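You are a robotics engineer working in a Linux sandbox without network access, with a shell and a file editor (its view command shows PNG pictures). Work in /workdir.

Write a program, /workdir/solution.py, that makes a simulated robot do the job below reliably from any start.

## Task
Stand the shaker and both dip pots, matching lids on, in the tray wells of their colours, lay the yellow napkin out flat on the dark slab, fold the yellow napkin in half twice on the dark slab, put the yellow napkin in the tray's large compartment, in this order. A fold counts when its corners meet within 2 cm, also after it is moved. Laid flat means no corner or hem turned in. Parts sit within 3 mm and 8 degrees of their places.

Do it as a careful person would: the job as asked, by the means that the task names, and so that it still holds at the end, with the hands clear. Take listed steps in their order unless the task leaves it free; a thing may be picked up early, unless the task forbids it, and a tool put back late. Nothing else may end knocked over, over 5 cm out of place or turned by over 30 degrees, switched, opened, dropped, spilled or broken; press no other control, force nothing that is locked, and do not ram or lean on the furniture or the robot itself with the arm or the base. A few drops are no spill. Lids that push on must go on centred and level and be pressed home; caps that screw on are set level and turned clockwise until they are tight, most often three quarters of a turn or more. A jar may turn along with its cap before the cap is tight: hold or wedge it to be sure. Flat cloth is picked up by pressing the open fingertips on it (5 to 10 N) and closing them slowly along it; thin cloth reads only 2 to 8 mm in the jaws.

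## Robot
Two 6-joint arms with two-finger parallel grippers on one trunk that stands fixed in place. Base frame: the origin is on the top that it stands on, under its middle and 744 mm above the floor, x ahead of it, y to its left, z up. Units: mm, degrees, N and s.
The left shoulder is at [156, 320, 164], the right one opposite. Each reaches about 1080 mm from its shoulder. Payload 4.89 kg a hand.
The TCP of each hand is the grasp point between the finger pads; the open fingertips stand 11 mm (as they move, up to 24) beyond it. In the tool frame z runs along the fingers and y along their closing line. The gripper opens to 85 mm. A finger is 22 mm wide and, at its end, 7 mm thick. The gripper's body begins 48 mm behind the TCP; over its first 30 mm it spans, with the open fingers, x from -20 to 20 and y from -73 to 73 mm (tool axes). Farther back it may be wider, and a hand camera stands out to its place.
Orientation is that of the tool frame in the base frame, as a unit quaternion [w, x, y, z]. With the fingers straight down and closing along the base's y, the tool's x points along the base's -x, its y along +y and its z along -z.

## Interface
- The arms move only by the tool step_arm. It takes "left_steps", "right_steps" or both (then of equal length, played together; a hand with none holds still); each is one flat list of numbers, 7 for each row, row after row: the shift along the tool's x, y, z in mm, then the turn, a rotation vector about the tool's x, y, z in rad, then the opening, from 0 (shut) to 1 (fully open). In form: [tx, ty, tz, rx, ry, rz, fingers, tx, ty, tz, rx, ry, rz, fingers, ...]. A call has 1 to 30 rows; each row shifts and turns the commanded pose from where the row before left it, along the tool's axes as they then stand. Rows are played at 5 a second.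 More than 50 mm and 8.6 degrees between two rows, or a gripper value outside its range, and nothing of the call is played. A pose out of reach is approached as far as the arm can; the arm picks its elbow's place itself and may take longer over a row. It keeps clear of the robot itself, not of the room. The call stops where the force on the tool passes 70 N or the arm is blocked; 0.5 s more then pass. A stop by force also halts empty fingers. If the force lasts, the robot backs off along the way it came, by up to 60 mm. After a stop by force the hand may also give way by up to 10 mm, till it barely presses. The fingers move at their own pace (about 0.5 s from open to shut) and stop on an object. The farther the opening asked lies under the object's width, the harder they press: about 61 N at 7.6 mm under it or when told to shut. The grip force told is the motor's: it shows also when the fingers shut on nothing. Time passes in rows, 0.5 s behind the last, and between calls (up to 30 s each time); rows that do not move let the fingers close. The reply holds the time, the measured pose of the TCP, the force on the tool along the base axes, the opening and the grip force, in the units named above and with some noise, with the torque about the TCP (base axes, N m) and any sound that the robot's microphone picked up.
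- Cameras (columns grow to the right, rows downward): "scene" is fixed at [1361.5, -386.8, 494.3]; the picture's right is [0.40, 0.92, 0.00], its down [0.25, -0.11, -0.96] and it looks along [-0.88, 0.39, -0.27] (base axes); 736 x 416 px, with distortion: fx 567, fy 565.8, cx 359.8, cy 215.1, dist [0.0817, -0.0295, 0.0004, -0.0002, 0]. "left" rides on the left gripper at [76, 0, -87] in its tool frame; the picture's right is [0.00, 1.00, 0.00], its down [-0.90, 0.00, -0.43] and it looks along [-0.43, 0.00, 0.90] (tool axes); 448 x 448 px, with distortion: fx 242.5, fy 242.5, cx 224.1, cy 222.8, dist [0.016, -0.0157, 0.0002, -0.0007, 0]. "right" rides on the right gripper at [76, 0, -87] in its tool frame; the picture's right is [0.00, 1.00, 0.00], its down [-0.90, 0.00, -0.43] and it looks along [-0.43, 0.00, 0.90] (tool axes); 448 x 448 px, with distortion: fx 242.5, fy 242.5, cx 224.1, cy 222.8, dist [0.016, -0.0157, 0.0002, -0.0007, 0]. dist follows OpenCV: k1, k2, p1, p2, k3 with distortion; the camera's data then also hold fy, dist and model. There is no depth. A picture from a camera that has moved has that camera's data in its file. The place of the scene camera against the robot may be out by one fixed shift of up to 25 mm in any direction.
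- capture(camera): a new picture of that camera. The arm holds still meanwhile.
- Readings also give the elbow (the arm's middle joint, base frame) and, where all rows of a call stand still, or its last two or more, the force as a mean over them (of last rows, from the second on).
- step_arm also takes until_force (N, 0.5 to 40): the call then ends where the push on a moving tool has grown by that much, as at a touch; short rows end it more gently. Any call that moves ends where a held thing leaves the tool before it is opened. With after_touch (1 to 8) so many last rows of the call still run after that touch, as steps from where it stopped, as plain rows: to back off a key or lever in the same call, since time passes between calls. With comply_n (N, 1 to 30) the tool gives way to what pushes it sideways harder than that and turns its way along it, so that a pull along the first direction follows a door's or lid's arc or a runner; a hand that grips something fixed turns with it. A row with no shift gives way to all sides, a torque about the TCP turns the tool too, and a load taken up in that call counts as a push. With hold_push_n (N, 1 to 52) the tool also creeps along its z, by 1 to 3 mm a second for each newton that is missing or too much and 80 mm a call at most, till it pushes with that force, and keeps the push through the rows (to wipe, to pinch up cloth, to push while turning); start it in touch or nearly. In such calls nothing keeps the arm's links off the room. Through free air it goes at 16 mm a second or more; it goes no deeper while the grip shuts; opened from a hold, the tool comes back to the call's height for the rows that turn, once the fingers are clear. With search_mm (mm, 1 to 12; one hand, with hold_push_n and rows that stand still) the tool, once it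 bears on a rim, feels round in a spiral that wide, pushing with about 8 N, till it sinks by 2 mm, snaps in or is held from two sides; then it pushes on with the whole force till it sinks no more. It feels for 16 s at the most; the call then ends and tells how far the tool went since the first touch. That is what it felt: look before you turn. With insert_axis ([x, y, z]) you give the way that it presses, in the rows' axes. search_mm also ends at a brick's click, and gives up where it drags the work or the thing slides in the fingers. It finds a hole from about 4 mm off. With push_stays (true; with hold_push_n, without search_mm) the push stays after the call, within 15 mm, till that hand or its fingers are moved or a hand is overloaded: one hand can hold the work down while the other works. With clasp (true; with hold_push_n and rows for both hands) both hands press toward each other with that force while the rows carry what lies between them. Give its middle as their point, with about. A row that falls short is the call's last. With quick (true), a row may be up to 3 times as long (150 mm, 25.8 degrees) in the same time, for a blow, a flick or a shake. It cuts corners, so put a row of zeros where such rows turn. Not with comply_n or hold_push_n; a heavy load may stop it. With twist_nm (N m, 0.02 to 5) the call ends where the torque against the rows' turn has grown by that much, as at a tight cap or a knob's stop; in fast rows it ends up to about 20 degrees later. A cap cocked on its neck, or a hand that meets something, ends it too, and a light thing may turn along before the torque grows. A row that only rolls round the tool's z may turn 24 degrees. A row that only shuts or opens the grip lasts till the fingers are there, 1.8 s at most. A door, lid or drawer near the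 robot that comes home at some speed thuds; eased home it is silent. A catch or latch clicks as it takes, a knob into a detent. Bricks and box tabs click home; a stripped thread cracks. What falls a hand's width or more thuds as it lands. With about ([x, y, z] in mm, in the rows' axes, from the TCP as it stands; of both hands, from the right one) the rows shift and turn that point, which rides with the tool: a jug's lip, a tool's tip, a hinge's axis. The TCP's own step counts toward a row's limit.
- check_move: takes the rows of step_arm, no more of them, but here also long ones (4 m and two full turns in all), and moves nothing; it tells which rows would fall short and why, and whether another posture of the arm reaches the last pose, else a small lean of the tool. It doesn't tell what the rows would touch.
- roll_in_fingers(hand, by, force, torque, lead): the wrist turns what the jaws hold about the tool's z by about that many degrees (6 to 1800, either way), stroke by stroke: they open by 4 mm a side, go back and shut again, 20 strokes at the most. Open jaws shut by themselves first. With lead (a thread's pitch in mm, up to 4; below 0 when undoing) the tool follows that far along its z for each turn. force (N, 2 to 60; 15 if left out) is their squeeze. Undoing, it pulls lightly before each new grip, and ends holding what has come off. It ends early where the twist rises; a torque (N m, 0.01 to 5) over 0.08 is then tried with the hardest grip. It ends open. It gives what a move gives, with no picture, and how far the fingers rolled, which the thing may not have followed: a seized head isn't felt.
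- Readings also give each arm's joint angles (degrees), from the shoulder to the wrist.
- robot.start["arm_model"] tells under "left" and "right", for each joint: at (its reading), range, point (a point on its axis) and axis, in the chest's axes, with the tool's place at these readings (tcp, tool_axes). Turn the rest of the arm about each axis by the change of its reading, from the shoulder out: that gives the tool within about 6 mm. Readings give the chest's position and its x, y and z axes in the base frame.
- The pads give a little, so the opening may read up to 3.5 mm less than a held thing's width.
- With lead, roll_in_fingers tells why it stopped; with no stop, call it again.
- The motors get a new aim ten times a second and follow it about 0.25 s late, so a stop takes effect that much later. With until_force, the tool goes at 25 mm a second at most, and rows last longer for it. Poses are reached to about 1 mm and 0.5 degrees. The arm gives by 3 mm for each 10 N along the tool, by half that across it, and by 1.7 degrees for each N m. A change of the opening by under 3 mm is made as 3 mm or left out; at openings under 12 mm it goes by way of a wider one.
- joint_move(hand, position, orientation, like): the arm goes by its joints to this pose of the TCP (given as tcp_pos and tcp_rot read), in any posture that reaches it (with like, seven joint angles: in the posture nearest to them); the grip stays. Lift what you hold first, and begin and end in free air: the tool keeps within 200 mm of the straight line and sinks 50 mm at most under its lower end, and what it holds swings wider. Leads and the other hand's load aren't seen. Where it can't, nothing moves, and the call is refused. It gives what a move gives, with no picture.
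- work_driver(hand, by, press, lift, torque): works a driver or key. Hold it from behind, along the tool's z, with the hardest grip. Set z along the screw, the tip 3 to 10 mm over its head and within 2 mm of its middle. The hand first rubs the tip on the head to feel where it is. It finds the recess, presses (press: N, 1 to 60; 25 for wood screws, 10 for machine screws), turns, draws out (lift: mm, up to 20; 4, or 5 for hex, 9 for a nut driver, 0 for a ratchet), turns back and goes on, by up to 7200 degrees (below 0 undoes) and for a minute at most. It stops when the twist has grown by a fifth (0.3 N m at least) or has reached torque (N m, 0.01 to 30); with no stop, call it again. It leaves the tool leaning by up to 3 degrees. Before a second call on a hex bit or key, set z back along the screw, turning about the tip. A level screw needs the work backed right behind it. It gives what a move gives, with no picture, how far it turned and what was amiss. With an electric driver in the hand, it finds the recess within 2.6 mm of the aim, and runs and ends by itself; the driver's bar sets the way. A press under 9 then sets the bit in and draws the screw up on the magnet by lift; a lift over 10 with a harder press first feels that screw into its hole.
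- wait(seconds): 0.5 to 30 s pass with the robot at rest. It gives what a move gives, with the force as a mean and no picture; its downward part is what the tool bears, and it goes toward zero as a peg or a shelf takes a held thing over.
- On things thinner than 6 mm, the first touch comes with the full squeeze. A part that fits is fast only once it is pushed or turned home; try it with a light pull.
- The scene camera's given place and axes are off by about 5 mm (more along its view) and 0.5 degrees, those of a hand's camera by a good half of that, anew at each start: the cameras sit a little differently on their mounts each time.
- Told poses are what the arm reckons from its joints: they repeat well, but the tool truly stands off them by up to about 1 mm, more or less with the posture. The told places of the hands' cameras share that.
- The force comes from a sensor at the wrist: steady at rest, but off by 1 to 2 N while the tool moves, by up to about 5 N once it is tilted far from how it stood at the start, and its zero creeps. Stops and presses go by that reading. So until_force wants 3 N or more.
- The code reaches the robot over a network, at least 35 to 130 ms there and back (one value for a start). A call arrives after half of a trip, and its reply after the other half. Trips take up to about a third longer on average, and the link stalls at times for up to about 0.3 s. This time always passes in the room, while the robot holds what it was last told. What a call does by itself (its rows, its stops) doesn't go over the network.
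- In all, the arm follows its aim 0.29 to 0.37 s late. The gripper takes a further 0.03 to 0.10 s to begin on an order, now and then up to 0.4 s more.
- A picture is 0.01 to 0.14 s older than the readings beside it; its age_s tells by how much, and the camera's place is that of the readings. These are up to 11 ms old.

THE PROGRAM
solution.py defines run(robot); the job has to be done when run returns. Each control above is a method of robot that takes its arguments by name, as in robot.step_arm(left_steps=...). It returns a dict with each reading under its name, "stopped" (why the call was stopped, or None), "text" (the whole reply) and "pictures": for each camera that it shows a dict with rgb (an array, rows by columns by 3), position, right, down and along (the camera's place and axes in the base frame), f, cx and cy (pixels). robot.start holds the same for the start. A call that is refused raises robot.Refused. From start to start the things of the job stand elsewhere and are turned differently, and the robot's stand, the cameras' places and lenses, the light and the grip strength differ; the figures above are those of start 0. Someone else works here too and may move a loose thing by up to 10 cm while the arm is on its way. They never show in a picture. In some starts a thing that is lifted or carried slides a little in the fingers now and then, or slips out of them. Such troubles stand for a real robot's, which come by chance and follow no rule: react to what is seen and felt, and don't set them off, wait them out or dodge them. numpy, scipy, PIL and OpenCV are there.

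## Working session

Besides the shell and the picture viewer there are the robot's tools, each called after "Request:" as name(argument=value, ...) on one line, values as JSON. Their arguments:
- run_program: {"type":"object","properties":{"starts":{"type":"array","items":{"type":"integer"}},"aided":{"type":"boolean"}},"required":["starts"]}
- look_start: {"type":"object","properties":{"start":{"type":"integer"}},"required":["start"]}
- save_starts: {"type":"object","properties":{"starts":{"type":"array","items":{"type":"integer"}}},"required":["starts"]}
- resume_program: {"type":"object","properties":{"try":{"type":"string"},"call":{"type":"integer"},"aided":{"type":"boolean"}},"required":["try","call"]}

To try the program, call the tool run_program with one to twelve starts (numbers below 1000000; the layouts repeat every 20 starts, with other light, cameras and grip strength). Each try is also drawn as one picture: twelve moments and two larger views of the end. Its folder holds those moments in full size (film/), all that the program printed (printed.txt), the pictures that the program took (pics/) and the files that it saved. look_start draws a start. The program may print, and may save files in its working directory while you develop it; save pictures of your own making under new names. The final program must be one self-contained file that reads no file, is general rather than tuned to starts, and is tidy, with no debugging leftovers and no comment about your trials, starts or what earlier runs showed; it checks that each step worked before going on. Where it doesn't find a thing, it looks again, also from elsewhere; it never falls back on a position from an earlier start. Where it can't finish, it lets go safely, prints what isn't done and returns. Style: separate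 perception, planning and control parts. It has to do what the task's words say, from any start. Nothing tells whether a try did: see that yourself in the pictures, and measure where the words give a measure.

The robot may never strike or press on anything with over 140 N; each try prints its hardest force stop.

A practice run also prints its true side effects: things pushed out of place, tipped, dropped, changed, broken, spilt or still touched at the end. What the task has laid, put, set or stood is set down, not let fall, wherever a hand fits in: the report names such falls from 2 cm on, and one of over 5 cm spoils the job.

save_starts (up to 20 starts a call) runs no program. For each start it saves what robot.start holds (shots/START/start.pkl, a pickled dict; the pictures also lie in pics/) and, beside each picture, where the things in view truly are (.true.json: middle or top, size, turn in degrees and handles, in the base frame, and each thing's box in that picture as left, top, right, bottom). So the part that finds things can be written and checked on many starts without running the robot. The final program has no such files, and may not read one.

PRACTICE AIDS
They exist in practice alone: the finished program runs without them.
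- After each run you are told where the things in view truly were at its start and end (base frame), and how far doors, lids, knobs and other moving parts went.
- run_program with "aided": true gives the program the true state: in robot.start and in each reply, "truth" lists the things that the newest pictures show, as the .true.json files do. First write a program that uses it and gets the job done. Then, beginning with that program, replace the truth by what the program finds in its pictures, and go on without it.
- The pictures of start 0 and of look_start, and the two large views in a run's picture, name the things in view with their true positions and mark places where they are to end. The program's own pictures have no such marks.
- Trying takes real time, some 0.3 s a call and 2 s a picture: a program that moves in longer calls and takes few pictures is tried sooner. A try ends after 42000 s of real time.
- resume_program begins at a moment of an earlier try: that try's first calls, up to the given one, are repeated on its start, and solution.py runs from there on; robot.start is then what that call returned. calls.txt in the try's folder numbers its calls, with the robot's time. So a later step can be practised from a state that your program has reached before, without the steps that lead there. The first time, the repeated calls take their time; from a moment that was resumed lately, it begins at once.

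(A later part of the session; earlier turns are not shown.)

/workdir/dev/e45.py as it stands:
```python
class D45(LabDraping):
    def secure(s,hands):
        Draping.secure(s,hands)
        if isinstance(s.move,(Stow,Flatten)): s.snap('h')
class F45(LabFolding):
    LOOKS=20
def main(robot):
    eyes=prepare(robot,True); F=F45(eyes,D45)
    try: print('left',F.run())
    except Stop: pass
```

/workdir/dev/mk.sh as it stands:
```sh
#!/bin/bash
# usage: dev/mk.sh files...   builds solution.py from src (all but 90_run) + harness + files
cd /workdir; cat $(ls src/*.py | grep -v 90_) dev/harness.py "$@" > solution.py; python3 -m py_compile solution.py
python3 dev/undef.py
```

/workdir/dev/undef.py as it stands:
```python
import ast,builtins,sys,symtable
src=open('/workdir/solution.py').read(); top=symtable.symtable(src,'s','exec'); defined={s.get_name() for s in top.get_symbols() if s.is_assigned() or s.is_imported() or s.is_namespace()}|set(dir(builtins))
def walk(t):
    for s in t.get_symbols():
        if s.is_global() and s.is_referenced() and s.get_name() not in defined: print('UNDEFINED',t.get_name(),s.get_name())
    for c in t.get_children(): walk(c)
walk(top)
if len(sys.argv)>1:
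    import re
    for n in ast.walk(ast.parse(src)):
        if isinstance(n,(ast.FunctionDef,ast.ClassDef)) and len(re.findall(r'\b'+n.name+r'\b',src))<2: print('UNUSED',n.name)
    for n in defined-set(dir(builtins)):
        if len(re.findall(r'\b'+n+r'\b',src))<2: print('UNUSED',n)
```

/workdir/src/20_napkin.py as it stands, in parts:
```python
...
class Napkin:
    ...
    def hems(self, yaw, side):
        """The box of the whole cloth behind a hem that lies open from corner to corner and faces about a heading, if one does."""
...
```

```bash
cd /workdir
cat src/60_rigid.py; sed -n 1,40p src/00_head.py
```

```text
# ======================================================================================
# The job: shaker, pots and lids
# ======================================================================================

class Setting:
    """Stands the shaker and the pots in their wells and puts the lids on."""

    ORDER = (("grey", "shaker"), ("red", "pot"), ("green", "pot"), ("red", "lid"), ("green", "lid"))
    TRIES, WAYS = 9, 9
    PACE = 20

    def __init__(self, eyes):
        self.eyes, self.arms, self.planner, self.site = eyes, eyes.arms, eyes.planner, eyes.site

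    def run(self):
        """Brings one thing after the other home; after any trouble it takes stock again. Returns whether all are home."""
        for troubles in range(self.TRIES):
            try:
                self.eyes.take_stock()
                for key in self.undone():
                    self.bring(key)
                    self.site.seated.append(key)
                if troubles:
                    self.eyes.check_seats()
                if not self.undone():
                    return True
            except Trouble as trouble:
                print("Trouble: %s." % trouble)
                self.arms.let_go()
                self.planner.unreached.clear()
        return False

    def undone(self):
        return [key for key in self.ORDER if key not in self.site.seated]

    def bring(self, key):
        """Takes a thing to its place by the first way that the arms can go. One that fell or sits askew is stood up first."""
        if key not in self.site.things:
            raise Trouble("the %s %s isn't to be seen" % key)
        holder = holder_of(self.site.tray, key)
        for _ in range(self.WAYS):
            thing = self.site.things[key]
            askew = key in self.site.astray or span(thing.foot, holder.foot) < 2 * holder.shape.girth
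            plan = None if askew else self.plan(thing, holder.seat())
            try:
                if plan is None:
                    self.pass_over(thing, holder.seat())
                elif self.carry(thing, holder.seat(), *plan, holder):
                    return
            except NoWay:
                self.arms.let_go()
        raise Trouble("the %s %s doesn't come home" % key)

    def joints(self):
        return {hand: self.arms.joints(hand) for hand in HANDS}

    def plan(self, thing, foot):
        return self.planner.transfer(thing, foot, self.joints())

    def pass_over(self, thing, goal):
        """Stands a thing on a bare part of the slab, where it can be gripped anew, or else lays it there the right way round."""
        spots = [spot for view in self.eyes.look(self.site.slab.centre, 480) for spot in bare_spots(view, self.site)]
        for spot in spots:
            plan = self.plan(thing, spot)
            if plan and self.plan(thing.stood_on(spot), goal):
                self.carry(thing, spot, *plan)
                return
        turning = first(self.planner.turning(thing, spot, self.joints()) for spot in spots if thing.axis[2] < 0.9)
        if turning is None:
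            raise Trouble("no arm reaches both the %s %s and its place" % thing.key)
        self.turn_round(thing, *turning)

    def turn_round(self, thing, hand, take_rot, put_rot, laid):
        self.take(hand, thing, take_rot)
        self.hover(hand, laid, put_rot)
        self.put(hand, laid, put_rot)
        found = self.eyes.find_fallen(thing.key, laid) or laid
        if found.axis[2] > 0.99:
            found = found.stood_on(self.site.ground(found.foot))
            self.site.astray.discard(thing.key)
        self.site.things[thing.key] = found

    def carry(self, thing, foot, hand, way, holder=None):
        """Takes a thing to a place, or into its holder there. Returns whether it is seen and felt to sit right."""
        if holder:
            self.hover(hand, thing.stood_on(foot), way[-1].rot)
            foot = self.measure([self.eyes.view(hand)], holder).seat()
        thing = self.take(hand, thing, way[0].rot, way)
        try:
            self.arms.move(*[{hand: pose} for pose in way], step=self.PACE)
            proud = self.put(hand, thing.stood_on(foot), way[-1].rot, holder)
        except Trouble:
            if self.holds(hand, thing):
                self.arms.back_along(hand, way, self.PACE)
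                self.put(hand, thing, way[0].rot)
            raise
        thing = thing.stood_on(foot)
        views = self.eyes.look(thing.circle(), 250, hands=(hand, OTHER[hand]))
        thing = self.site.things[thing.key] = self.measure(views, thing)
        self.site.astray.discard(thing.key)
        print("put", thing.key, hand, round(np.degrees(np.arcsin(way[0].rot[2, 0]))), round(proud, 1), round(span(thing.foot, foot), 1), thing.kind == "lid" and sits_level(*views, thing))  # DEBUG
        return span(thing.foot, foot) < (6.5 if proud < 2 else 4) and (thing.kind != "lid" or sits_level(*views, thing))

    def hover(self, hand, thing, rot, way=()):
        """Brings a hand to look at a thing, from where it can come down on it and go on along a way."""
        look, *descent = grip_line(thing, rot, self.site.level)
        self.arms.travel({hand: look}, [{hand: pose} for pose in (*descent, *way[::len(way) // 26 + 1])])

    @staticmethod
    def measure(views, thing):
        seen = first(measure_thing(view, thing) for view in views)
        if seen is None:
            raise Trouble("the %s %s isn't where it should be" % thing.key)
        return seen

    def holds(self, hand, thing):
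        return abs(self.arms.width(hand) - thing.shape.width) < 5.5

    def take(self, hand, thing, rot, way=()):
        """Grips a thing and lifts it; one that stands is looked at once more first. Returns it as it was found."""
        arms = self.arms
        self.hover(hand, thing, rot, way)
        if thing.key not in self.site.astray:
            thing = self.measure([self.eyes.view(hand)], thing)
        look, over, near, hold = grip_line(thing, rot, self.site.level)
        wide = min(thing.shape.width + GRIP_MARGIN, FULL_OPENING)
        arms.move({hand: (over, wide)}, {hand: near}, step=30)
        self.site.astray.add(thing.key)
        if arms.glide({hand: hold}, step=5, until_force=6):
            arms.glide({hand: shifted(arms.aim[hand], 3 * UP)})
        deep_enough = arms.aim[hand].pos[2] - hold.pos[2] < 0.17 * thing.shape.height
        if deep_enough:
            arms.grip({hand: thing.shape.width - 10})
        if not (deep_enough and self.holds(hand, thing)):
            arms.grip({hand: wide})
            arms.move({hand: near}, {hand: over}, {hand: look})
            raise Trouble("the fingers didn't get round the %s %s" % thing.key)
        arms.move({hand: near}, step=13)
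        return thing

    def put(self, hand, thing, rot, holder=None):
        """Sets the held thing down on its foot's place and lets go. Returns how much too high it came to rest."""
        arms = self.arms
        look, over, near, hold = grip_line(thing, rot, self.site.level)
        if not self.holds(hand, thing):
            raise Trouble("the %s %s slipped out of the fingers" % thing.key)
        arms.move({hand: near})
        proud = self.lower(hand, hold)
        if holder and not -5 < proud < 0.4 * thing.shape.height:
            raise Trouble("the %s %s doesn't meet its seat" % thing.key)
        if holder and proud > 2:
            proud = self.feel_in(hand, hold, proud)
        arms.grip({hand: thing.shape.width + 16})
        arms.move({hand: shifted(arms.aim[hand], 26 * UP)}, {hand: over}, *[{hand: (look, FULL_OPENING)}] * 3, step=30)
        return proud

    def feel_in(self, hand, hold, proud):
        """Tries the places round a pose for one where the thing sinks in. With none, it has only slid in the fingers."""
        for aside in (*2.4 * spokes(6)[[0, 3, 1, 4, 2, 5]] @ turn(UP, bearing(hold.rot[:, 1]) + 90).T, 0):
            now = self.lower(hand, shifted(hold, aside))
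            print("nudge", round(proud, 1), round(now, 1))  # DEBUG
            if now < proud - 2:
                break
        return now

    def lower(self, hand, hold):
        """Brings a hand over a pose, and down till it bears on something. Returns how far above the pose that is."""
        arms, raised = self.arms, shifted(self.arms.aim[hand], 2 * UP)
        arms.glide({hand: raised}, {hand: Pose(at_height(hold.pos, raised.pos[2]), hold.rot)})
        arms.touch(hand, raised.pos[2] - hold.pos[2] + 9, step=1.5)
        return arms.pose(hand).pos[2] - hold.pos[2]
"""Set a tasting tray: shaker and lidded dip pots into their wells, then the napkin, laid flat and folded twice.

Units are mm, degrees and N; places are in the robot's base frame. The parts of this file:
geometry, perception (pictures -> places), planning (places -> poses and paths),
control (paths -> robot calls) and the job itself.
"""
import functools
import itertools
import re
from collections import namedtuple

import cv2
import numpy as np
from scipy import ndimage, optimize, sparse
from scipy.sparse import csgraph
from scipy.spatial.transform import Rotation

HANDS = ("left", "right")
OTHER = {"left": "right", "right": "left"}
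UP = np.array([0.0, 0.0, 1.0])
FULL_OPENING = 85.0


class Trouble(Exception):
    """A step did not work out."""


class NoWay(Trouble):
    """An arm has no clear way to a pose."""


# ======================================================================================
# Geometry
# ======================================================================================

Pose = namedtuple("Pose", "pos rot")
Capsules = namedtuple("Capsules", "starts ends radii")


def first(findings):
```

```bash
cd /workdir && grep -n "DEBUG" src/*.py; wc -l src/*.py; cat dev/fin.sh; cat dev/mt.sh
```

```text
src/60_rigid.py:103:        print("put", thing.key, hand, round(np.degrees(np.arcsin(way[0].rot[2, 0]))), round(proud, 1), round(span(thing.foot, foot), 1), thing.kind == "lid" and sits_level(*views, thing))  # DEBUG
src/60_rigid.py:163:            print("nudge", round(proud, 1), round(now, 1))  # DEBUG
   150 src/00_head.py
   181 src/10_view.py
   331 src/15_things.py
    80 src/17_strays.py
   130 src/20_napkin.py
    95 src/30_kin.py
   223 src/40_plan.py
   449 src/45_drape.py
   204 src/50_control.py
   129 src/52_draping.py
   163 src/55_eyes.py
   173 src/60_rigid.py
   131 src/70_folding.py
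    25 src/90_run.py
  2464 total
#!/bin/bash
cd /workdir; cat src/*.py > solution.py; python3 -m py_compile solution.py; python3 dev/undef.py x; wc solution.py
#!/bin/bash
cd /workdir; rm -rf /tmp/mock/000_start3; dev/mk.sh "$@"; MOCK=1 python3 dev/mock.py 3 runs/021_start303/cap001.pk | tail -4; grep -E "TROUBLE|Error|line " /tmp/mock/000_start3/log.txt | tail -4 | cut -c1-200; wc -l /tmp/mock/000_start3/rec.jsonl
```

```bash
cd /workdir && sed -i '/# DEBUG/d' src/60_rigid.py && cat src/60_rigid.py && cat src/70_folding.py src/90_run.py
```

```text
# ======================================================================================
# The job: shaker, pots and lids
# ======================================================================================

class Setting:
    """Stands the shaker and the pots in their wells and puts the lids on."""

    ORDER = (("grey", "shaker"), ("red", "pot"), ("green", "pot"), ("red", "lid"), ("green", "lid"))
    TRIES, WAYS = 9, 9
    PACE = 20

    def __init__(self, eyes):
        self.eyes, self.arms, self.planner, self.site = eyes, eyes.arms, eyes.planner, eyes.site

    def run(self):
        """Brings one thing after the other home; after any trouble it takes stock again. Returns whether all are home."""
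        for troubles in range(self.TRIES):
            try:
                self.eyes.take_stock()
                for key in self.undone():
                    self.bring(key)
                    self.site.seated.append(key)
                if troubles:
                    self.eyes.check_seats()
                if not self.undone():
                    return True
            except Trouble as trouble:
                print("Trouble: %s." % trouble)
                self.arms.let_go()
                self.planner.unreached.clear()
        return False

    def undone(self):
        return [key for key in self.ORDER if key not in self.site.seated]

    def bring(self, key):
        """Takes a thing to its place by the first way that the arms can go. One that fell or sits askew is stood up first."""
        if key not in self.site.things:
            raise Trouble("the %s %s isn't to be seen" % key)
        holder = holder_of(self.site.tray, key)
        for _ in range(self.WAYS):
            thing = self.site.things[key]
            askew = key in self.site.astray or span(thing.foot, holder.foot) < 2 * holder.shape.girth
            plan = None if askew else self.plan(thing, holder.seat())
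            try:
                if plan is None:
                    self.pass_over(thing, holder.seat())
                elif self.carry(thing, holder.seat(), *plan, holder):
                    return
            except NoWay:
                self.arms.let_go()
        raise Trouble("the %s %s doesn't come home" % key)

    def joints(self):
        return {hand: self.arms.joints(hand) for hand in HANDS}

    def plan(self, thing, foot):
        return self.planner.transfer(thing, foot, self.joints())

    def pass_over(self, thing, goal):
        """Stands a thing on a bare part of the slab, where it can be gripped anew, or else lays it there the right way round."""
        spots = [spot for view in self.eyes.look(self.site.slab.centre, 480) for spot in bare_spots(view, self.site)]
        for spot in spots:
            plan = self.plan(thing, spot)
            if plan and self.plan(thing.stood_on(spot), goal):
                self.carry(thing, spot, *plan)
                return
        turning = first(self.planner.turning(thing, spot, self.joints()) for spot in spots if thing.axis[2] < 0.9)
        if turning is None:
            raise Trouble("no arm reaches both the %s %s and its place" % thing.key)
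        self.turn_round(thing, *turning)

    def turn_round(self, thing, hand, take_rot, put_rot, laid):
        self.take(hand, thing, take_rot)
        self.hover(hand, laid, put_rot)
        self.put(hand, laid, put_rot)
        found = self.eyes.find_fallen(thing.key, laid) or laid
        if found.axis[2] > 0.99:
            found = found.stood_on(self.site.ground(found.foot))
            self.site.astray.discard(thing.key)
        self.site.things[thing.key] = found

    def carry(self, thing, foot, hand, way, holder=None):
        """Takes a thing to a place, or into its holder there. Returns whether it is seen and felt to sit right."""
        if holder:
            self.hover(hand, thing.stood_on(foot), way[-1].rot)
            foot = self.measure([self.eyes.view(hand)], holder).seat()
        thing = self.take(hand, thing, way[0].rot, way)
        try:
            self.arms.move(*[{hand: pose} for pose in way], step=self.PACE)
            proud = self.put(hand, thing.stood_on(foot), way[-1].rot, holder)
        except Trouble:
            if self.holds(hand, thing):
                self.arms.back_along(hand, way, self.PACE)
                self.put(hand, thing, way[0].rot)
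            raise
        thing = thing.stood_on(foot)
        views = self.eyes.look(thing.circle(), 250, hands=(hand, OTHER[hand]))
        thing = self.site.things[thing.key] = self.measure(views, thing)
        self.site.astray.discard(thing.key)
        return span(thing.foot, foot) < (6.5 if proud < 2 else 4) and (thing.kind != "lid" or sits_level(*views, thing))

    def hover(self, hand, thing, rot, way=()):
        """Brings a hand to look at a thing, from where it can come down on it and go on along a way."""
        look, *descent = grip_line(thing, rot, self.site.level)
        self.arms.travel({hand: look}, [{hand: pose} for pose in (*descent, *way[::len(way) // 26 + 1])])

    @staticmethod
    def measure(views, thing):
        seen = first(measure_thing(view, thing) for view in views)
        if seen is None:
            raise Trouble("the %s %s isn't where it should be" % thing.key)
        return seen

    def holds(self, hand, thing):
        return abs(self.arms.width(hand) - thing.shape.width) < 5.5

    def take(self, hand, thing, rot, way=()):
        """Grips a thing and lifts it; one that stands is looked at once more first. Returns it as it was found."""
        arms = self.arms
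        self.hover(hand, thing, rot, way)
        if thing.key not in self.site.astray:
            thing = self.measure([self.eyes.view(hand)], thing)
        look, over, near, hold = grip_line(thing, rot, self.site.level)
        wide = min(thing.shape.width + GRIP_MARGIN, FULL_OPENING)
        arms.move({hand: (over, wide)}, {hand: near}, step=30)
        self.site.astray.add(thing.key)
        if arms.glide({hand: hold}, step=5, until_force=6):
            arms.glide({hand: shifted(arms.aim[hand], 3 * UP)})
        deep_enough = arms.aim[hand].pos[2] - hold.pos[2] < 0.17 * thing.shape.height
        if deep_enough:
            arms.grip({hand: thing.shape.width - 10})
        if not (deep_enough and self.holds(hand, thing)):
            arms.grip({hand: wide})
            arms.move({hand: near}, {hand: over}, {hand: look})
            raise Trouble("the fingers didn't get round the %s %s" % thing.key)
        arms.move({hand: near}, step=13)
        return thing

    def put(self, hand, thing, rot, holder=None):
        """Sets the held thing down on its foot's place and lets go. Returns how much too high it came to rest."""
        arms = self.arms
        look, over, near, hold = grip_line(thing, rot, self.site.level)
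        if not self.holds(hand, thing):
            raise Trouble("the %s %s slipped out of the fingers" % thing.key)
        arms.move({hand: near})
        proud = self.lower(hand, hold)
        if holder and not -5 < proud < 0.4 * thing.shape.height:
            raise Trouble("the %s %s doesn't meet its seat" % thing.key)
        if holder and proud > 2:
            proud = self.feel_in(hand, hold, proud)
        arms.grip({hand: thing.shape.width + 16})
        arms.move({hand: shifted(arms.aim[hand], 26 * UP)}, {hand: over}, *[{hand: (look, FULL_OPENING)}] * 3, step=30)
        return proud

    def feel_in(self, hand, hold, proud):
        """Tries the places round a pose for one where the thing sinks in. With none, it has only slid in the fingers."""
        for aside in (*2.4 * spokes(6)[[0, 3, 1, 4, 2, 5]] @ turn(UP, bearing(hold.rot[:, 1]) + 90).T, 0):
            now = self.lower(hand, shifted(hold, aside))
            if now < proud - 2:
                break
        return now

    def lower(self, hand, hold):
        """Brings a hand over a pose, and down till it bears on something. Returns how far above the pose that is."""
        arms, raised = self.arms, shifted(self.arms.aim[hand], 2 * UP)
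        arms.glide({hand: raised}, {hand: Pose(at_height(hold.pos, raised.pos[2]), hold.rot)})
        arms.touch(hand, raised.pos[2] - hold.pos[2] + 9, step=1.5)
        return arms.pose(hand).pos[2] - hold.pos[2]


# ======================================================================================
# The job: the napkin
# ======================================================================================

class Folding:
    """Lays the napkin out flat, folds it twice and puts it into the tray."""

    CRUMPLED, FLAT, HALVED, QUARTERED, STOWED = range(5)
    STEPS = ("napkin laid out flat", "napkin folded once", "napkin folded twice", "napkin in the tray")
    MOVES, WAYS = 30, 5

    def __init__(self, eyes):
        self.eyes, self.arms, self.site = eyes, eyes.arms, eyes.site
        self.draping = Draping(eyes.arms)
        self.stage, self.missed, self.dropped = self.CRUMPLED, False, False
        self.side, self.widest = 1.54 * self.site.slab.half, 0.0
        self.place, self.reach = self.site.slab.centre, 225
        self.creases, self.tip, self.flattenings = [], 0.0, 0

    def run(self):
        """Returns the steps that are not done."""
        for moves_left in range(self.MOVES, -1, -1):
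            try:
                napkin = self.inspect()
                if self.stage == self.STOWED or not moves_left:
                    break
                self.advance(napkin)
            except Trouble as trouble:
                print("Trouble: %s." % trouble)
                self.arms.let_go()
                self.arms.planner.unreached.clear()
        return self.STEPS[self.stage:]

    def inspect(self):
        """Sees how far the napkin has got. A step back is believed only after a second look."""
        if self.stage == self.QUARTERED:
            self.eyes.check_tray()
        for wider in (1.0, 1.2):
            napkin = self.eyes.see_napkin(self.place, wider * self.reach)
            if self.judge(napkin) >= self.stage:
                break
        if self.judge(napkin) > self.stage == self.CRUMPLED:
            self.side = 1.016 * np.sqrt(napkin.area)
        self.stage = self.judge(napkin)
        self.creases = [*self.creases, self.site.slab.yaw][:np.clip(self.stage - self.FLAT, 0, 2)]
        return napkin

    def judge(self, napkin):
        _, _, *sides = napkin.box(0)
        short, long = np.sort(sides) / self.side
        neat = napkin.area > 0.885 * np.prod(sides) and short > 0.46
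        if short > 0.9 and (neat if self.stage >= self.FLAT else self.laid_out(napkin)):
            return self.FLAT
        if self.stage >= self.FLAT and neat and short < 0.55 and long > 0.92:
            return self.HALVED
        still_folded = self.stage >= self.QUARTERED and not self.dropped and napkin.area > 0.18 * self.side ** 2
        if self.stage >= self.HALVED and (neat or still_folded) and long < 0.57:
            return self.STOWED if self.site.tray.compartment.beyond(napkin.outline).max() < 4 else self.QUARTERED
        return self.CRUMPLED

    def laid_out(self, napkin):
        """Whether the napkin lies flat on the slab. The more often it has been laid out, the wider the limits."""
        on_slab = self.site.slab.beyond(napkin.outline).max() < 14 * np.clip(self.flattenings, 1, 3)
        return on_slab and napkin.is_flat(max(self.flattenings / 3, 1))

    def sheets(self, napkin):
        """The napkin's rectangle, for each side by which it can be scooped up next."""
        if self.stage == self.FLAT:
            return [Sheet.of(napkin, self.site.slab.yaw, self.side)]
        if self.stage == self.HALVED:
            return [Sheet.of(napkin, self.creases[0] - 90 * crease, self.side, 1, crease) for crease in (1, -1)]
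        return [Sheet.of(napkin, self.creases[0] + 180, self.side, 2, np.sign(wrap(self.creases[0] - self.creases[1])))]

    def moves(self, napkin):
        """The moves that would bring the napkin on, the best first; None for each that can't be made."""
        planner, slab, compartment = ClothPlanner(self.eyes.planner), self.site.slab, self.site.tray.compartment
        outside = planner.part_at_brink(napkin, self.side)
        if self.stage == self.CRUMPLED:
            step, sheets = planner.flattening, [Sheet(*hem) for hem in napkin.hems(slab.yaw, self.side)]
            ready = [outside] if outside.width > 0.75 * self.side else []
        else:
            step, sheets = planner.stowing if self.stage == self.QUARTERED else planner.folding, self.sheets(napkin)
            ready = filter(planner.sticks_out, sheets)
        if not self.missed:
            yield from map(step, ready)
        if outside.width > 0.4 * self.side:
            yield planner.drawing(napkin, napkin.centre - 55 * heading(slab.yaw))
        if self.stage == self.QUARTERED and compartment.beyond(napkin.centre) < 0:
            yield planner.drawing(napkin, compartment.centre)
        else:
            yield planner.sliding(sheets, step)
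        if self.stage == self.CRUMPLED and napkin.area > min(1.04 * self.widest, 0.7 * self.side ** 2):
            yield planner.spreading(napkin, self.side)
            if span(napkin.centre, slab.centre) > 45:
                yield planner.drawing(napkin, slab.centre)
        yield planner.trailing(napkin, self.side, self.tip)

    def advance(self, napkin):
        """Makes the next move, by the first way that the arms can go."""
        for _ in range(self.WAYS):
            move = first(self.moves(napkin))
            if move is None:
                break
            try:
                self.missed = not self.draping.run(move, self.note)
            except NoWay:
                continue
            if isinstance(move, Trail):
                self.widest, self.tip = 0.0, self.tip + 90 * self.missed
            elif isinstance(move, Spread):
                self.widest = max(self.widest, napkin.area)
            return
        raise Trouble("the arms don't reach it")

    def note(self, move):
        """Keeps track of where the napkin lies after a move, which ways its creases face, and where its loosest tip is."""
        self.place = move.lay.centre
        if isinstance(move, Slide):
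            self.creases = [crease + wrap(move.lay.yaw - move.grasp.yaw) for crease in self.creases]
        elif isinstance(move, Turnover):
            self.creases = [*self.creases, self.site.slab.yaw]
        elif isinstance(move, Stow):
            self.creases = [move.lay.yaw + np.sign(move.grasp.lean) * (crease - self.site.slab.yaw) for crease in self.creases]
            self.dropped = bool(self.draping.empty(move))
        else:
            self.creases = []
            self.flattenings += isinstance(move, Flatten)
        self.tip = bearing(-heading(self.creases).sum(-1)) if self.creases else move.lay.yaw + 180
        self.reach = (225, 200, 140)[len(self.creases)]


# ======================================================================================
# The job
# ======================================================================================

def get_bearings(eyes):
    """Returns whether the table has been found and measured."""
    for _ in range(3):
        try:
            eyes.find_bearings()
            return True
        except Trouble as trouble:
            print("Trouble: %s." % trouble)
            eyes.arms.let_go()
    return False


def run(robot):
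    """Does the job's steps in their order, as far as they work out, and prints those that aren't done."""
    eyes = Eyes(Arms(robot, Planner(Site())))
    setting = Setting(eyes)
    unfolded = Folding(eyes).run() if get_bearings(eyes) and setting.run() else Folding.STEPS
    undone = [*("%s %s in its place" % key for key in setting.undone()), *unfolded]
    print("Not done: %s." % "; ".join(undone) if undone else "Done.")
```

```bash
cd /workdir && time dev/mt.sh dev/w.py dev/e45.py; dev/fin.sh; grep -n "truth\|open(" solution.py | head
```

```text
mock done 3 350
10 /tmp/mock/000_start3/rec.jsonl
  2462  15687 129260 solution.py
real	0m21.243s
user	0m21.208s
sys	0m0.208s
```

Request:
run_program(starts=[10000,10021,10042,10063,10084,10105,10126,10147,10168,10189,10210,10231])

```text
start 10000: the program ran to its end; ended at 1068 s after 471 calls; force stops 0; side effects: none; picture: runs/045_start10000/film.png
truly, at the start (base frame, mm): bamboo tasting tray middle [371.0, 497.0, 5.0], turned -59.0 degrees; salsa pot middle [-82.0, -144.0, 16.0], turned 50.0 degrees; salsa pot lid middle [80.0, -99.0, 8.0], turned -134.0 degrees; guacamole pot middle [105.0, -299.0, 16.0], turned -128.0 degrees; guacamole pot lid middle [194.0, -242.0, 8.0], turned -53.0 degrees; pepper shaker middle [-87.0, 60.0, 24.0], turned -142.0 degrees; yellow napkin middle [242.0, 128.0, 1.0], its own corners [[304.0, 209.0, -3.0], [441.0, 174.0, -4.0], [328.0, 133.0, -2.0], [105.0, 13.0, -3.0]], 43% lying open; dark slab top [222.0, 125.0, -4.0], turned -122.0 degrees; tray's large compartment top [335.0, 476.0, 1.0], turned -59.0 degrees
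truly, at the end (base frame, mm): bamboo tasting tray middle [370.0, 497.0, 5.0], turned -59.0 degrees; salsa pot middle [427.0, 617.0, 21.0], turned 20.0 degrees; salsa pot lid middle [427.0, 617.0, 47.0], turned -144.0 degrees; guacamole pot middle [503.0, 490.0, 21.0], turned 80.0 degrees; guacamole pot lid middle [502.0, 490.0, 47.0], turned 87.0 degrees; pepper shaker middle [465.0, 554.0, 30.0], turned -132.0 degrees; yellow napkin middle [333.0, 469.0, 6.0], its own corners [[310.0, 367.0, 6.0], [318.0, 367.0, 8.0], [312.0, 364.0, 10.0], [302.0, 363.0, 7.0]], 26% lying open; dark slab top [222.0, 125.0, -4.0], turned -122.0 degrees; tray's large compartment top [334.0, 476.0, 1.0], turned -59.0 degrees
Trouble: no arm reaches both the grey shaker and its place.
Trouble: no arm reaches both the grey shaker and its place.
Done.

start 10021: the program ran to its end; ended at 784 s after 348 calls; force stops 0; side effects: none; picture: runs/045_start10021/film.png
truly, at the start (base frame, mm): bamboo tasting tray middle [312.0, 471.0, 7.0], turned -170.0 degrees; salsa pot middle [359.0, -258.0, 18.0], turned -30.0 degrees; salsa pot lid middle [431.0, -149.0, 10.0], turned -138.0 degrees; guacamole pot middle [449.0, -336.0, 18.0], turned 132.0 degrees; guacamole pot lid middle [229.0, -128.0, 10.0], turned 9.0 degrees; pepper shaker middle [188.0, -247.0, 27.0], turned 53.0 degrees; yellow napkin middle [213.0, 129.0, 2.0], its own corners [[220.0, 231.0, -2.0], [353.0, 276.0, -3.0], [281.0, 181.0, 0.0], [160.0, -44.0, -3.0]], 43% lying open; dark slab top [284.0, 98.0, -3.0], turned -92.0 degrees; tray's large compartment top [304.0, 514.0, 3.0], turned -170.0 degrees
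truly, at the end (base frame, mm): bamboo tasting tray middle [312.0, 471.0, 7.0], turned -170.0 degrees; salsa pot middle [407.0, 369.0, 24.0], turned -49.0 degrees; salsa pot lid middle [407.0, 368.0, 51.0], turned -28.0 degrees; guacamole pot middle [256.0, 343.0, 24.0], turned -40.0 degrees; guacamole pot lid middle [255.0, 344.0, 51.0], turned 158.0 degrees; pepper shaker middle [332.0, 357.0, 32.0], turned -156.0 degrees; yellow napkin middle [302.0, 513.0, 6.0], its own corners [[377.0, 441.0, 3.0], [382.0, 443.0, 4.0], [385.0, 448.0, 4.0], [387.0, 446.0, 5.0]], 26% lying open; dark slab top [284.0, 98.0, -3.0], turned -92.0 degrees; tray's large compartment top [304.0, 514.0, 3.0], turned -170.0 degrees
Done.

start 10042: the program ran to its end; ended at 950 s after 425 calls; force stops 0; side effects: none; picture: runs/045_start10042/film.png
truly, at the start (base frame, mm): bamboo tasting tray middle [295.0, 448.0, 7.0], turned 180.0 degrees; salsa pot middle [378.0, -238.0, 18.0], turned -100.0 degrees; salsa pot lid middle [160.0, -249.0, 11.0], turned -72.0 degrees; guacamole pot middle [115.0, -133.0, 18.0], turned -111.0 degrees; guacamole pot lid middle [216.0, -370.0, 11.0], turned 45.0 degrees; pepper shaker middle [18.0, -190.0, 26.0], turned 72.0 degrees; yellow napkin middle [248.0, 85.0, 4.0], its own corners [[270.0, 184.0, -1.0], [409.0, 209.0, -1.0], [324.0, 126.0, 1.0], [172.0, -79.0, -1.0]], 43% lying open; dark slab top [269.0, 64.0, -2.0], turned -101.0 degrees; tray's large compartment top [296.0, 490.0, 4.0], turned 180.0 degrees
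truly, at the end (base frame, mm): bamboo tasting tray middle [295.0, 448.0, 7.0], turned 180.0 degrees; salsa pot middle [367.0, 336.0, 23.0], turned -121.0 degrees; salsa pot lid middle [367.0, 335.0, 49.0], turned -117.0 degrees; guacamole pot middle [221.0, 338.0, 23.0], turned -161.0 degrees; guacamole pot lid middle [220.0, 339.0, 49.0], turned -35.0 degrees; pepper shaker middle [294.0, 337.0, 32.0], turned -79.0 degrees; yellow napkin middle [295.0, 483.0, 7.0], its own corners [[214.0, 408.0, 5.0], [217.0, 404.0, 4.0], [224.0, 404.0, 9.0], [220.0, 404.0, 8.0]], 26% lying open; dark slab top [269.0, 64.0, -2.0], turned -101.0 degrees; tray's large compartment top [295.0, 490.0, 4.0], turned 180.0 degrees
Trouble: the fingers didn't get round the red lid.
Done.

start 10063: the program ran to its end; ended at 803 s after 363 calls; force stops 0; side effects: none; picture: runs/045_start10063/film.png
truly, at the start (base frame, mm): bamboo tasting tray middle [333.0, 426.0, 7.0], turned 80.0 degrees; salsa pot middle [157.0, -191.0, 18.0], turned -175.0 degrees; salsa pot lid middle [303.0, -176.0, 10.0], turned 78.0 degrees; guacamole pot middle [440.0, -232.0, 18.0], turned -1.0 degrees; guacamole pot lid middle [411.0, -432.0, 10.0], turned 34.0 degrees; pepper shaker middle [313.0, -323.0, 28.0], turned 124.0 degrees; yellow napkin middle [249.0, 75.0, 1.0], its own corners [[246.0, 177.0, -3.0], [375.0, 234.0, -4.0], [313.0, 133.0, -1.0], [217.0, -102.0, -3.0]], 44% lying open; dark slab top [300.0, 54.0, -4.0], turned -93.0 degrees; tray's large compartment top [380.0, 419.0, 2.0], turned 80.0 degrees
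truly, at the end (base frame, mm): bamboo tasting tray middle [333.0, 426.0, 7.0], turned 81.0 degrees; salsa pot middle [195.0, 365.0, 25.0], turned 91.0 degrees; salsa pot lid middle [193.0, 365.0, 54.0], turned -2.0 degrees; guacamole pot middle [223.0, 527.0, 25.0], turned -51.0 degrees; guacamole pot lid middle [223.0, 527.0, 54.0], turned -113.0 degrees; pepper shaker middle [210.0, 446.0, 34.0], turned 79.0 degrees; yellow napkin middle [382.0, 421.0, 6.0], its own corners [[318.0, 511.0, 4.0], [309.0, 504.0, 4.0], [321.0, 505.0, 11.0], [314.0, 506.0, 3.0]], 27% lying open; dark slab top [300.0, 54.0, -4.0], turned -93.0 degrees; tray's large compartment top [379.0, 418.0, 2.0], turned 81.0 degrees
Done.

start 10084: the program ran to its end; ended at 955 s after 416 calls; force stops 0; side effects: none; picture: runs/045_start10084/film.png
truly, at the start (base frame, mm): bamboo tasting tray middle [379.0, 457.0, 5.0], turned 152.0 degrees; salsa pot middle [67.0, -159.0, 17.0], turned -101.0 degrees; salsa pot lid middle [173.0, -348.0, 9.0], turned -137.0 degrees; guacamole pot middle [434.0, -200.0, 17.0], turned -57.0 degrees; guacamole pot lid middle [344.0, -374.0, 9.0], turned 150.0 degrees; pepper shaker middle [221.0, -188.0, 26.0], turned -128.0 degrees; yellow napkin middle [263.0, 79.0, 1.0], its own corners [[279.0, 180.0, -4.0], [415.0, 213.0, -4.0], [336.0, 127.0, -2.0], [199.0, -89.0, -4.0]], 43% lying open; dark slab top [307.0, 65.0, -5.0], turned -96.0 degrees; tray's large compartment top [400.0, 498.0, 1.0], turned 152.0 degrees
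truly, at the end (base frame, mm): bamboo tasting tray middle [379.0, 457.0, 5.0], turned 152.0 degrees; salsa pot middle [392.0, 313.0, 23.0], turned 119.0 degrees; salsa pot lid middle [393.0, 312.0, 51.0], turned 152.0 degrees; guacamole pot middle [251.0, 387.0, 23.0], turned -118.0 degrees; guacamole pot lid middle [251.0, 386.0, 51.0], turned 100.0 degrees; pepper shaker middle [322.0, 350.0, 32.0], turned 122.0 degrees; yellow napkin middle [406.0, 497.0, 6.0], its own corners [[436.0, 394.0, 4.0], [438.0, 395.0, 2.0], [440.0, 397.0, 8.0], [429.0, 386.0, 6.0]], 26% lying open; dark slab top [307.0, 65.0, -5.0], turned -96.0 degrees; tray's large compartment top [400.0, 498.0, 1.0], turned 152.0 degrees
Trouble: a move stopped in row 22 (right hand): the held thing left the tool; the commanded pose is now the measured one.
Done.

start 10105: the program ran to its end; ended at 760 s after 350 calls; force stops 0; side effects: none; picture: runs/045_start10105/film.png
truly, at the start (base frame, mm): bamboo tasting tray middle [463.0, 421.0, 4.0], turned 165.0 degrees; salsa pot middle [7.0, -131.0, 16.0], turned -96.0 degrees; salsa pot lid middle [219.0, -428.0, 8.0], turned 159.0 degrees; guacamole pot middle [333.0, -335.0, 16.0], turned -44.0 degrees; guacamole pot lid middle [149.0, -209.0, 8.0], turned 102.0 degrees; pepper shaker middle [407.0, -252.0, 25.0], turned 47.0 degrees; yellow napkin middle [297.0, 36.0, -1.0], its own corners [[315.0, 137.0, -5.0], [452.0, 169.0, -6.0], [372.0, 81.0, -4.0], [227.0, -129.0, -5.0]], 43% lying open; dark slab top [318.0, 6.0, -6.0], turned -100.0 degrees; tray's large compartment top [475.0, 466.0, 0.0], turned 165.0 degrees
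truly, at the end (base frame, mm): bamboo tasting tray middle [463.0, 421.0, 4.0], turned 165.0 degrees; salsa pot middle [510.0, 283.0, 22.0], turned 163.0 degrees; salsa pot lid middle [509.0, 285.0, 50.0], turned 79.0 degrees; guacamole pot middle [354.0, 325.0, 22.0], turned -114.0 degrees; guacamole pot lid middle [354.0, 324.0, 50.0], turned -108.0 degrees; pepper shaker middle [431.0, 304.0, 31.0], turned 17.0 degrees; yellow napkin middle [475.0, 463.0, 3.0], its own corners [[534.0, 370.0, 3.0], [532.0, 367.0, 0.0], [539.0, 382.0, 2.0], [539.0, 380.0, 0.0]], 26% lying open; dark slab top [318.0, 6.0, -6.0], turned -100.0 degrees; tray's large compartment top [475.0, 466.0, 0.0], turned 165.0 degrees
Done.

start 10126: the program ran to its end; ended at 1286 s after 567 calls; force stops 0; side effects: none; picture: runs/045_start10126/film.png
truly, at the start (base frame, mm): bamboo tasting tray middle [334.0, 441.0, -1.0], turned 90.0 degrees; salsa pot middle [436.0, -158.0, 10.0], turned 157.0 degrees; salsa pot lid middle [182.0, -325.0, 3.0], turned -112.0 degrees; guacamole pot middle [258.0, -238.0, 10.0], turned -60.0 degrees; guacamole pot lid middle [206.0, -137.0, 3.0], turned 31.0 degrees; pepper shaker middle [453.0, -391.0, 18.0], turned 62.0 degrees; yellow napkin middle [376.0, 109.0, -4.0], its own corners [[390.0, 211.0, -9.0], [526.0, 248.0, -9.0], [449.0, 157.0, -7.0], [314.0, -60.0, -8.0]], 43% lying open; dark slab top [340.0, 89.0, -10.0], turned -96.0 degrees; tray's large compartment top [375.0, 441.0, -4.0], turned 90.0 degrees
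truly, at the end (base frame, mm): bamboo tasting tray middle [332.0, 443.0, -1.0], turned 90.0 degrees; salsa pot middle [223.0, 372.0, 15.0], turned 77.0 degrees; salsa pot lid middle [222.0, 372.0, 41.0], turned 2.0 degrees; guacamole pot middle [222.0, 515.0, 15.0], turned -156.0 degrees; guacamole pot lid middle [221.0, 516.0, 41.0], turned -59.0 degrees; pepper shaker middle [222.0, 442.0, 24.0], turned 86.0 degrees; yellow napkin middle [380.0, 442.0, 1.0], its own corners [[450.0, 363.0, -4.0], [452.0, 367.0, -2.0], [449.0, 360.0, -2.0], [450.0, 359.0, -1.0]], 23% lying open; dark slab top [340.0, 89.0, -10.0], turned -96.0 degrees; tray's large compartment top [373.0, 443.0, -4.0], turned 90.0 degrees
Trouble: a move stopped in row 6 (right hand): the held thing left the tool; the commanded pose is now the measured one.
Trouble: a move stopped in row 6 (right hand): the held thing left the tool; the commanded pose is now the measured one.
Done.

start 10147: the program ran to its end; ended at 862 s after 413 calls; force stops 0; side effects: none; picture: runs/045_start10147/film.png
truly, at the start (base frame, mm): bamboo tasting tray middle [310.0, 314.0, 2.0], turned 177.0 degrees; salsa pot middle [309.0, -326.0, 13.0], turned 110.0 degrees; salsa pot lid middle [560.0, -299.0, 5.0], turned -119.0 degrees; guacamole pot middle [473.0, -299.0, 13.0], turned 88.0 degrees; guacamole pot lid middle [182.0, -310.0, 5.0], turned -81.0 degrees; pepper shaker middle [450.0, -438.0, 21.0], turned -66.0 degrees; yellow napkin middle [313.0, -41.0, -2.0], its own corners [[306.0, 61.0, -7.0], [433.0, 124.0, -7.0], [375.0, 20.0, -5.0], [283.0, -219.0, -6.0]], 44% lying open; dark slab top [324.0, -70.0, -8.0], turned -88.0 degrees; tray's large compartment top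 [313.0, 358.0, -2.0], turned 177.0 degrees
truly, at the end (base frame, mm): bamboo tasting tray middle [310.0, 314.0, 2.0], turned 177.0 degrees; salsa pot middle [379.0, 195.0, 18.0], turned 80.0 degrees; salsa pot lid middle [379.0, 194.0, 45.0], turned -117.0 degrees; guacamole pot middle [230.0, 205.0, 18.0], turned -15.0 degrees; guacamole pot lid middle [229.0, 206.0, 45.0], turned -146.0 degrees; pepper shaker middle [305.0, 201.0, 27.0], turned -146.0 degrees; yellow napkin middle [313.0, 350.0, 1.0], its own corners [[230.0, 280.0, 3.0], [227.0, 279.0, -2.0], [234.0, 280.0, 7.0], [230.0, 280.0, 5.0]], 26% lying open; dark slab top [324.0, -70.0, -8.0], turned -88.0 degrees; tray's large compartment top [313.0, 358.0, -2.0], turned 177.0 degrees
Trouble: a move stopped in row 5 (right hand): the held thing left the tool; the commanded pose is now the measured one.
Done.

start 10168: the program ran to its end; ended at 1035 s after 483 calls; force stops 0; side effects: none; picture: runs/045_start10168/film.png
truly, at the start (base frame, mm): bamboo tasting tray middle [325.0, 463.0, 6.0], turned 74.0 degrees; salsa pot middle [343.0, -161.0, 17.0], turned 150.0 degrees; salsa pot lid middle [449.0, -137.0, 9.0], turned -31.0 degrees; guacamole pot middle [418.0, -297.0, 17.0], turned -87.0 degrees; guacamole pot lid middle [231.0, -295.0, 9.0], turned 124.0 degrees; pepper shaker middle [242.0, -121.0, 26.0], turned -90.0 degrees; yellow napkin middle [215.0, 146.0, 1.0], its own corners [[201.0, 247.0, -3.0], [324.0, 317.0, -4.0], [272.0, 211.0, -2.0], [199.0, -32.0, -3.0]], 43% lying open; dark slab top [298.0, 112.0, -4.0], turned -92.0 degrees; tray's large compartment top [368.0, 451.0, 2.0], turned 74.0 degrees
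truly, at the end (base frame, mm): bamboo tasting tray middle [324.0, 464.0, 6.0], turned 74.0 degrees; salsa pot middle [189.0, 421.0, 23.0], turned 161.0 degrees; salsa pot lid middle [189.0, 421.0, 50.0], turned -2.0 degrees; guacamole pot middle [232.0, 570.0, 23.0], turned 83.0 degrees; guacamole pot lid middle [233.0, 570.0, 50.0], turned 164.0 degrees; pepper shaker middle [210.0, 496.0, 32.0], turned -170.0 degrees; yellow napkin middle [354.0, 445.0, 9.0], its own corners [[318.0, 543.0, 3.0], [308.0, 539.0, 2.0], [307.0, 529.0, 8.0], [309.0, 523.0, 2.0]], 20% lying open; dark slab top [298.0, 112.0, -4.0], turned -92.0 degrees; tray's large compartment top [366.0, 452.0, 2.0], turned 74.0 degrees
Done.

start 10189: the program ran to its end; ended at 809 s after 378 calls; force stops 0; side effects: none; picture: runs/045_start10189/film.png
truly, at the start (base frame, mm): bamboo tasting tray middle [323.0, 432.0, 1.0], turned -102.0 degrees; salsa pot middle [409.0, -265.0, 12.0], turned -143.0 degrees; salsa pot lid middle [321.0, -407.0, 4.0], turned 134.0 degrees; guacamole pot middle [431.0, -389.0, 12.0], turned 157.0 degrees; guacamole pot lid middle [156.0, -314.0, 4.0], turned 41.0 degrees; pepper shaker middle [313.0, -288.0, 21.0], turned 127.0 degrees; yellow napkin middle [323.0, 13.0, -4.0], its own corners [[328.0, 116.0, -9.0], [461.0, 162.0, -9.0], [391.0, 68.0, -7.0], [277.0, -161.0, -8.0]], 43% lying open; dark slab top [313.0, 25.0, -10.0], turned -96.0 degrees; tray's large compartment top [278.0, 441.0, -3.0], turned -102.0 degrees
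truly, at the end (base frame, mm): bamboo tasting tray middle [323.0, 432.0, 1.0], turned -102.0 degrees; salsa pot middle [456.0, 484.0, 18.0], turned 147.0 degrees; salsa pot lid middle [456.0, 484.0, 46.0], turned -66.0 degrees; guacamole pot middle [423.0, 330.0, 18.0], turned -51.0 degrees; guacamole pot lid middle [422.0, 330.0, 46.0], turned -69.0 degrees; pepper shaker middle [440.0, 407.0, 27.0], turned -93.0 degrees; yellow napkin middle [274.0, 433.0, 1.0], its own corners [[182.0, 378.0, 0.0], [180.0, 378.0, -3.0], [187.0, 376.0, 3.0], [173.0, 387.0, 1.0]], 26% lying open; dark slab top [313.0, 25.0, -10.0], turned -96.0 degrees; tray's large compartment top [278.0, 441.0, -3.0], turned -102.0 degrees
Done.

start 10210: the program ran to its end; ended at 802 s after 352 calls; force stops 0; side effects: none; picture: runs/045_start10210/film.png
truly, at the start (base frame, mm): bamboo tasting tray middle [306.0, 363.0, 6.0], turned -110.0 degrees; salsa pot middle [396.0, -259.0, 17.0], turned 119.0 degrees; salsa pot lid middle [184.0, -294.0, 10.0], turned 80.0 degrees; guacamole pot middle [274.0, -501.0, 17.0], turned -17.0 degrees; guacamole pot lid middle [94.0, -301.0, 10.0], turned 21.0 degrees; pepper shaker middle [197.0, -217.0, 25.0], turned -144.0 degrees; yellow napkin middle [241.0, 12.0, 2.0], its own corners [[254.0, 113.0, -2.0], [391.0, 150.0, -3.0], [313.0, 59.0, 0.0], [179.0, -157.0, -2.0]], 43% lying open; dark slab top [268.0, 3.0, -3.0], turned -99.0 degrees; tray's large compartment top [266.0, 377.0, 3.0], turned -110.0 degrees
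truly, at the end (base frame, mm): bamboo tasting tray middle [306.0, 362.0, 6.0], turned -111.0 degrees; salsa pot middle [437.0, 391.0, 23.0], turned 89.0 degrees; salsa pot lid middle [436.0, 391.0, 49.0], turned -139.0 degrees; guacamole pot middle [384.0, 254.0, 23.0], turned -67.0 degrees; guacamole pot lid middle [384.0, 252.0, 49.0], turned -140.0 degrees; pepper shaker middle [410.0, 322.0, 31.0], turned -144.0 degrees; yellow napkin middle [271.0, 381.0, 7.0], its own corners [[357.0, 438.0, 11.0], [362.0, 438.0, 5.0], [363.0, 424.0, 11.0], [375.0, 416.0, 8.0]], 27% lying open; dark slab top [268.0, 3.0, -3.0], turned -99.0 degrees; tray's large compartment top [267.0, 377.0, 3.0], turned -111.0 degrees
Done.

start 10231: the program ran to its end; ended at 1163 s after 507 calls; force stops 0; side effects: none; picture: runs/045_start10231/film.png
truly, at the start (base frame, mm): bamboo tasting tray middle [334.0, 465.0, 5.0], turned 174.0 degrees; salsa pot middle [438.0, -195.0, 16.0], turned 172.0 degrees; salsa pot lid middle [189.0, -321.0, 9.0], turned 140.0 degrees; guacamole pot middle [287.0, -283.0, 16.0], turned 73.0 degrees; guacamole pot lid middle [249.0, -433.0, 9.0], turned 157.0 degrees; pepper shaker middle [76.0, -198.0, 25.0], turned 138.0 degrees; yellow napkin middle [251.0, 64.0, 1.0], its own corners [[278.0, 162.0, -3.0], [419.0, 180.0, -4.0], [329.0, 101.0, -2.0], [168.0, -95.0, -3.0]], 43% lying open; dark slab top [282.0, 66.0, -5.0], turned -95.0 degrees; tray's large compartment top [339.0, 507.0, 1.0], turned 174.0 degrees
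truly, at the end (base frame, mm): bamboo tasting tray middle [335.0, 464.0, 5.0], turned 174.0 degrees; salsa pot middle [398.0, 344.0, 22.0], turned -28.0 degrees; salsa pot lid middle [397.0, 344.0, 48.0], turned 91.0 degrees; guacamole pot middle [249.0, 360.0, 22.0], turned 63.0 degrees; guacamole pot lid middle [248.0, 361.0, 48.0], turned 97.0 degrees; pepper shaker middle [323.0, 352.0, 30.0], turned -82.0 degrees; yellow napkin middle [343.0, 507.0, 6.0], its own corners [[414.0, 422.0, 20.0], [415.0, 429.0, 20.0], [407.0, 442.0, 2.0], [409.0, 425.0, 21.0]], 25% lying open; dark slab top [282.0, 66.0, -5.0], turned -95.0 degrees; tray's large compartment top [339.0, 507.0, 1.0], turned 174.0 degrees
Done.
```

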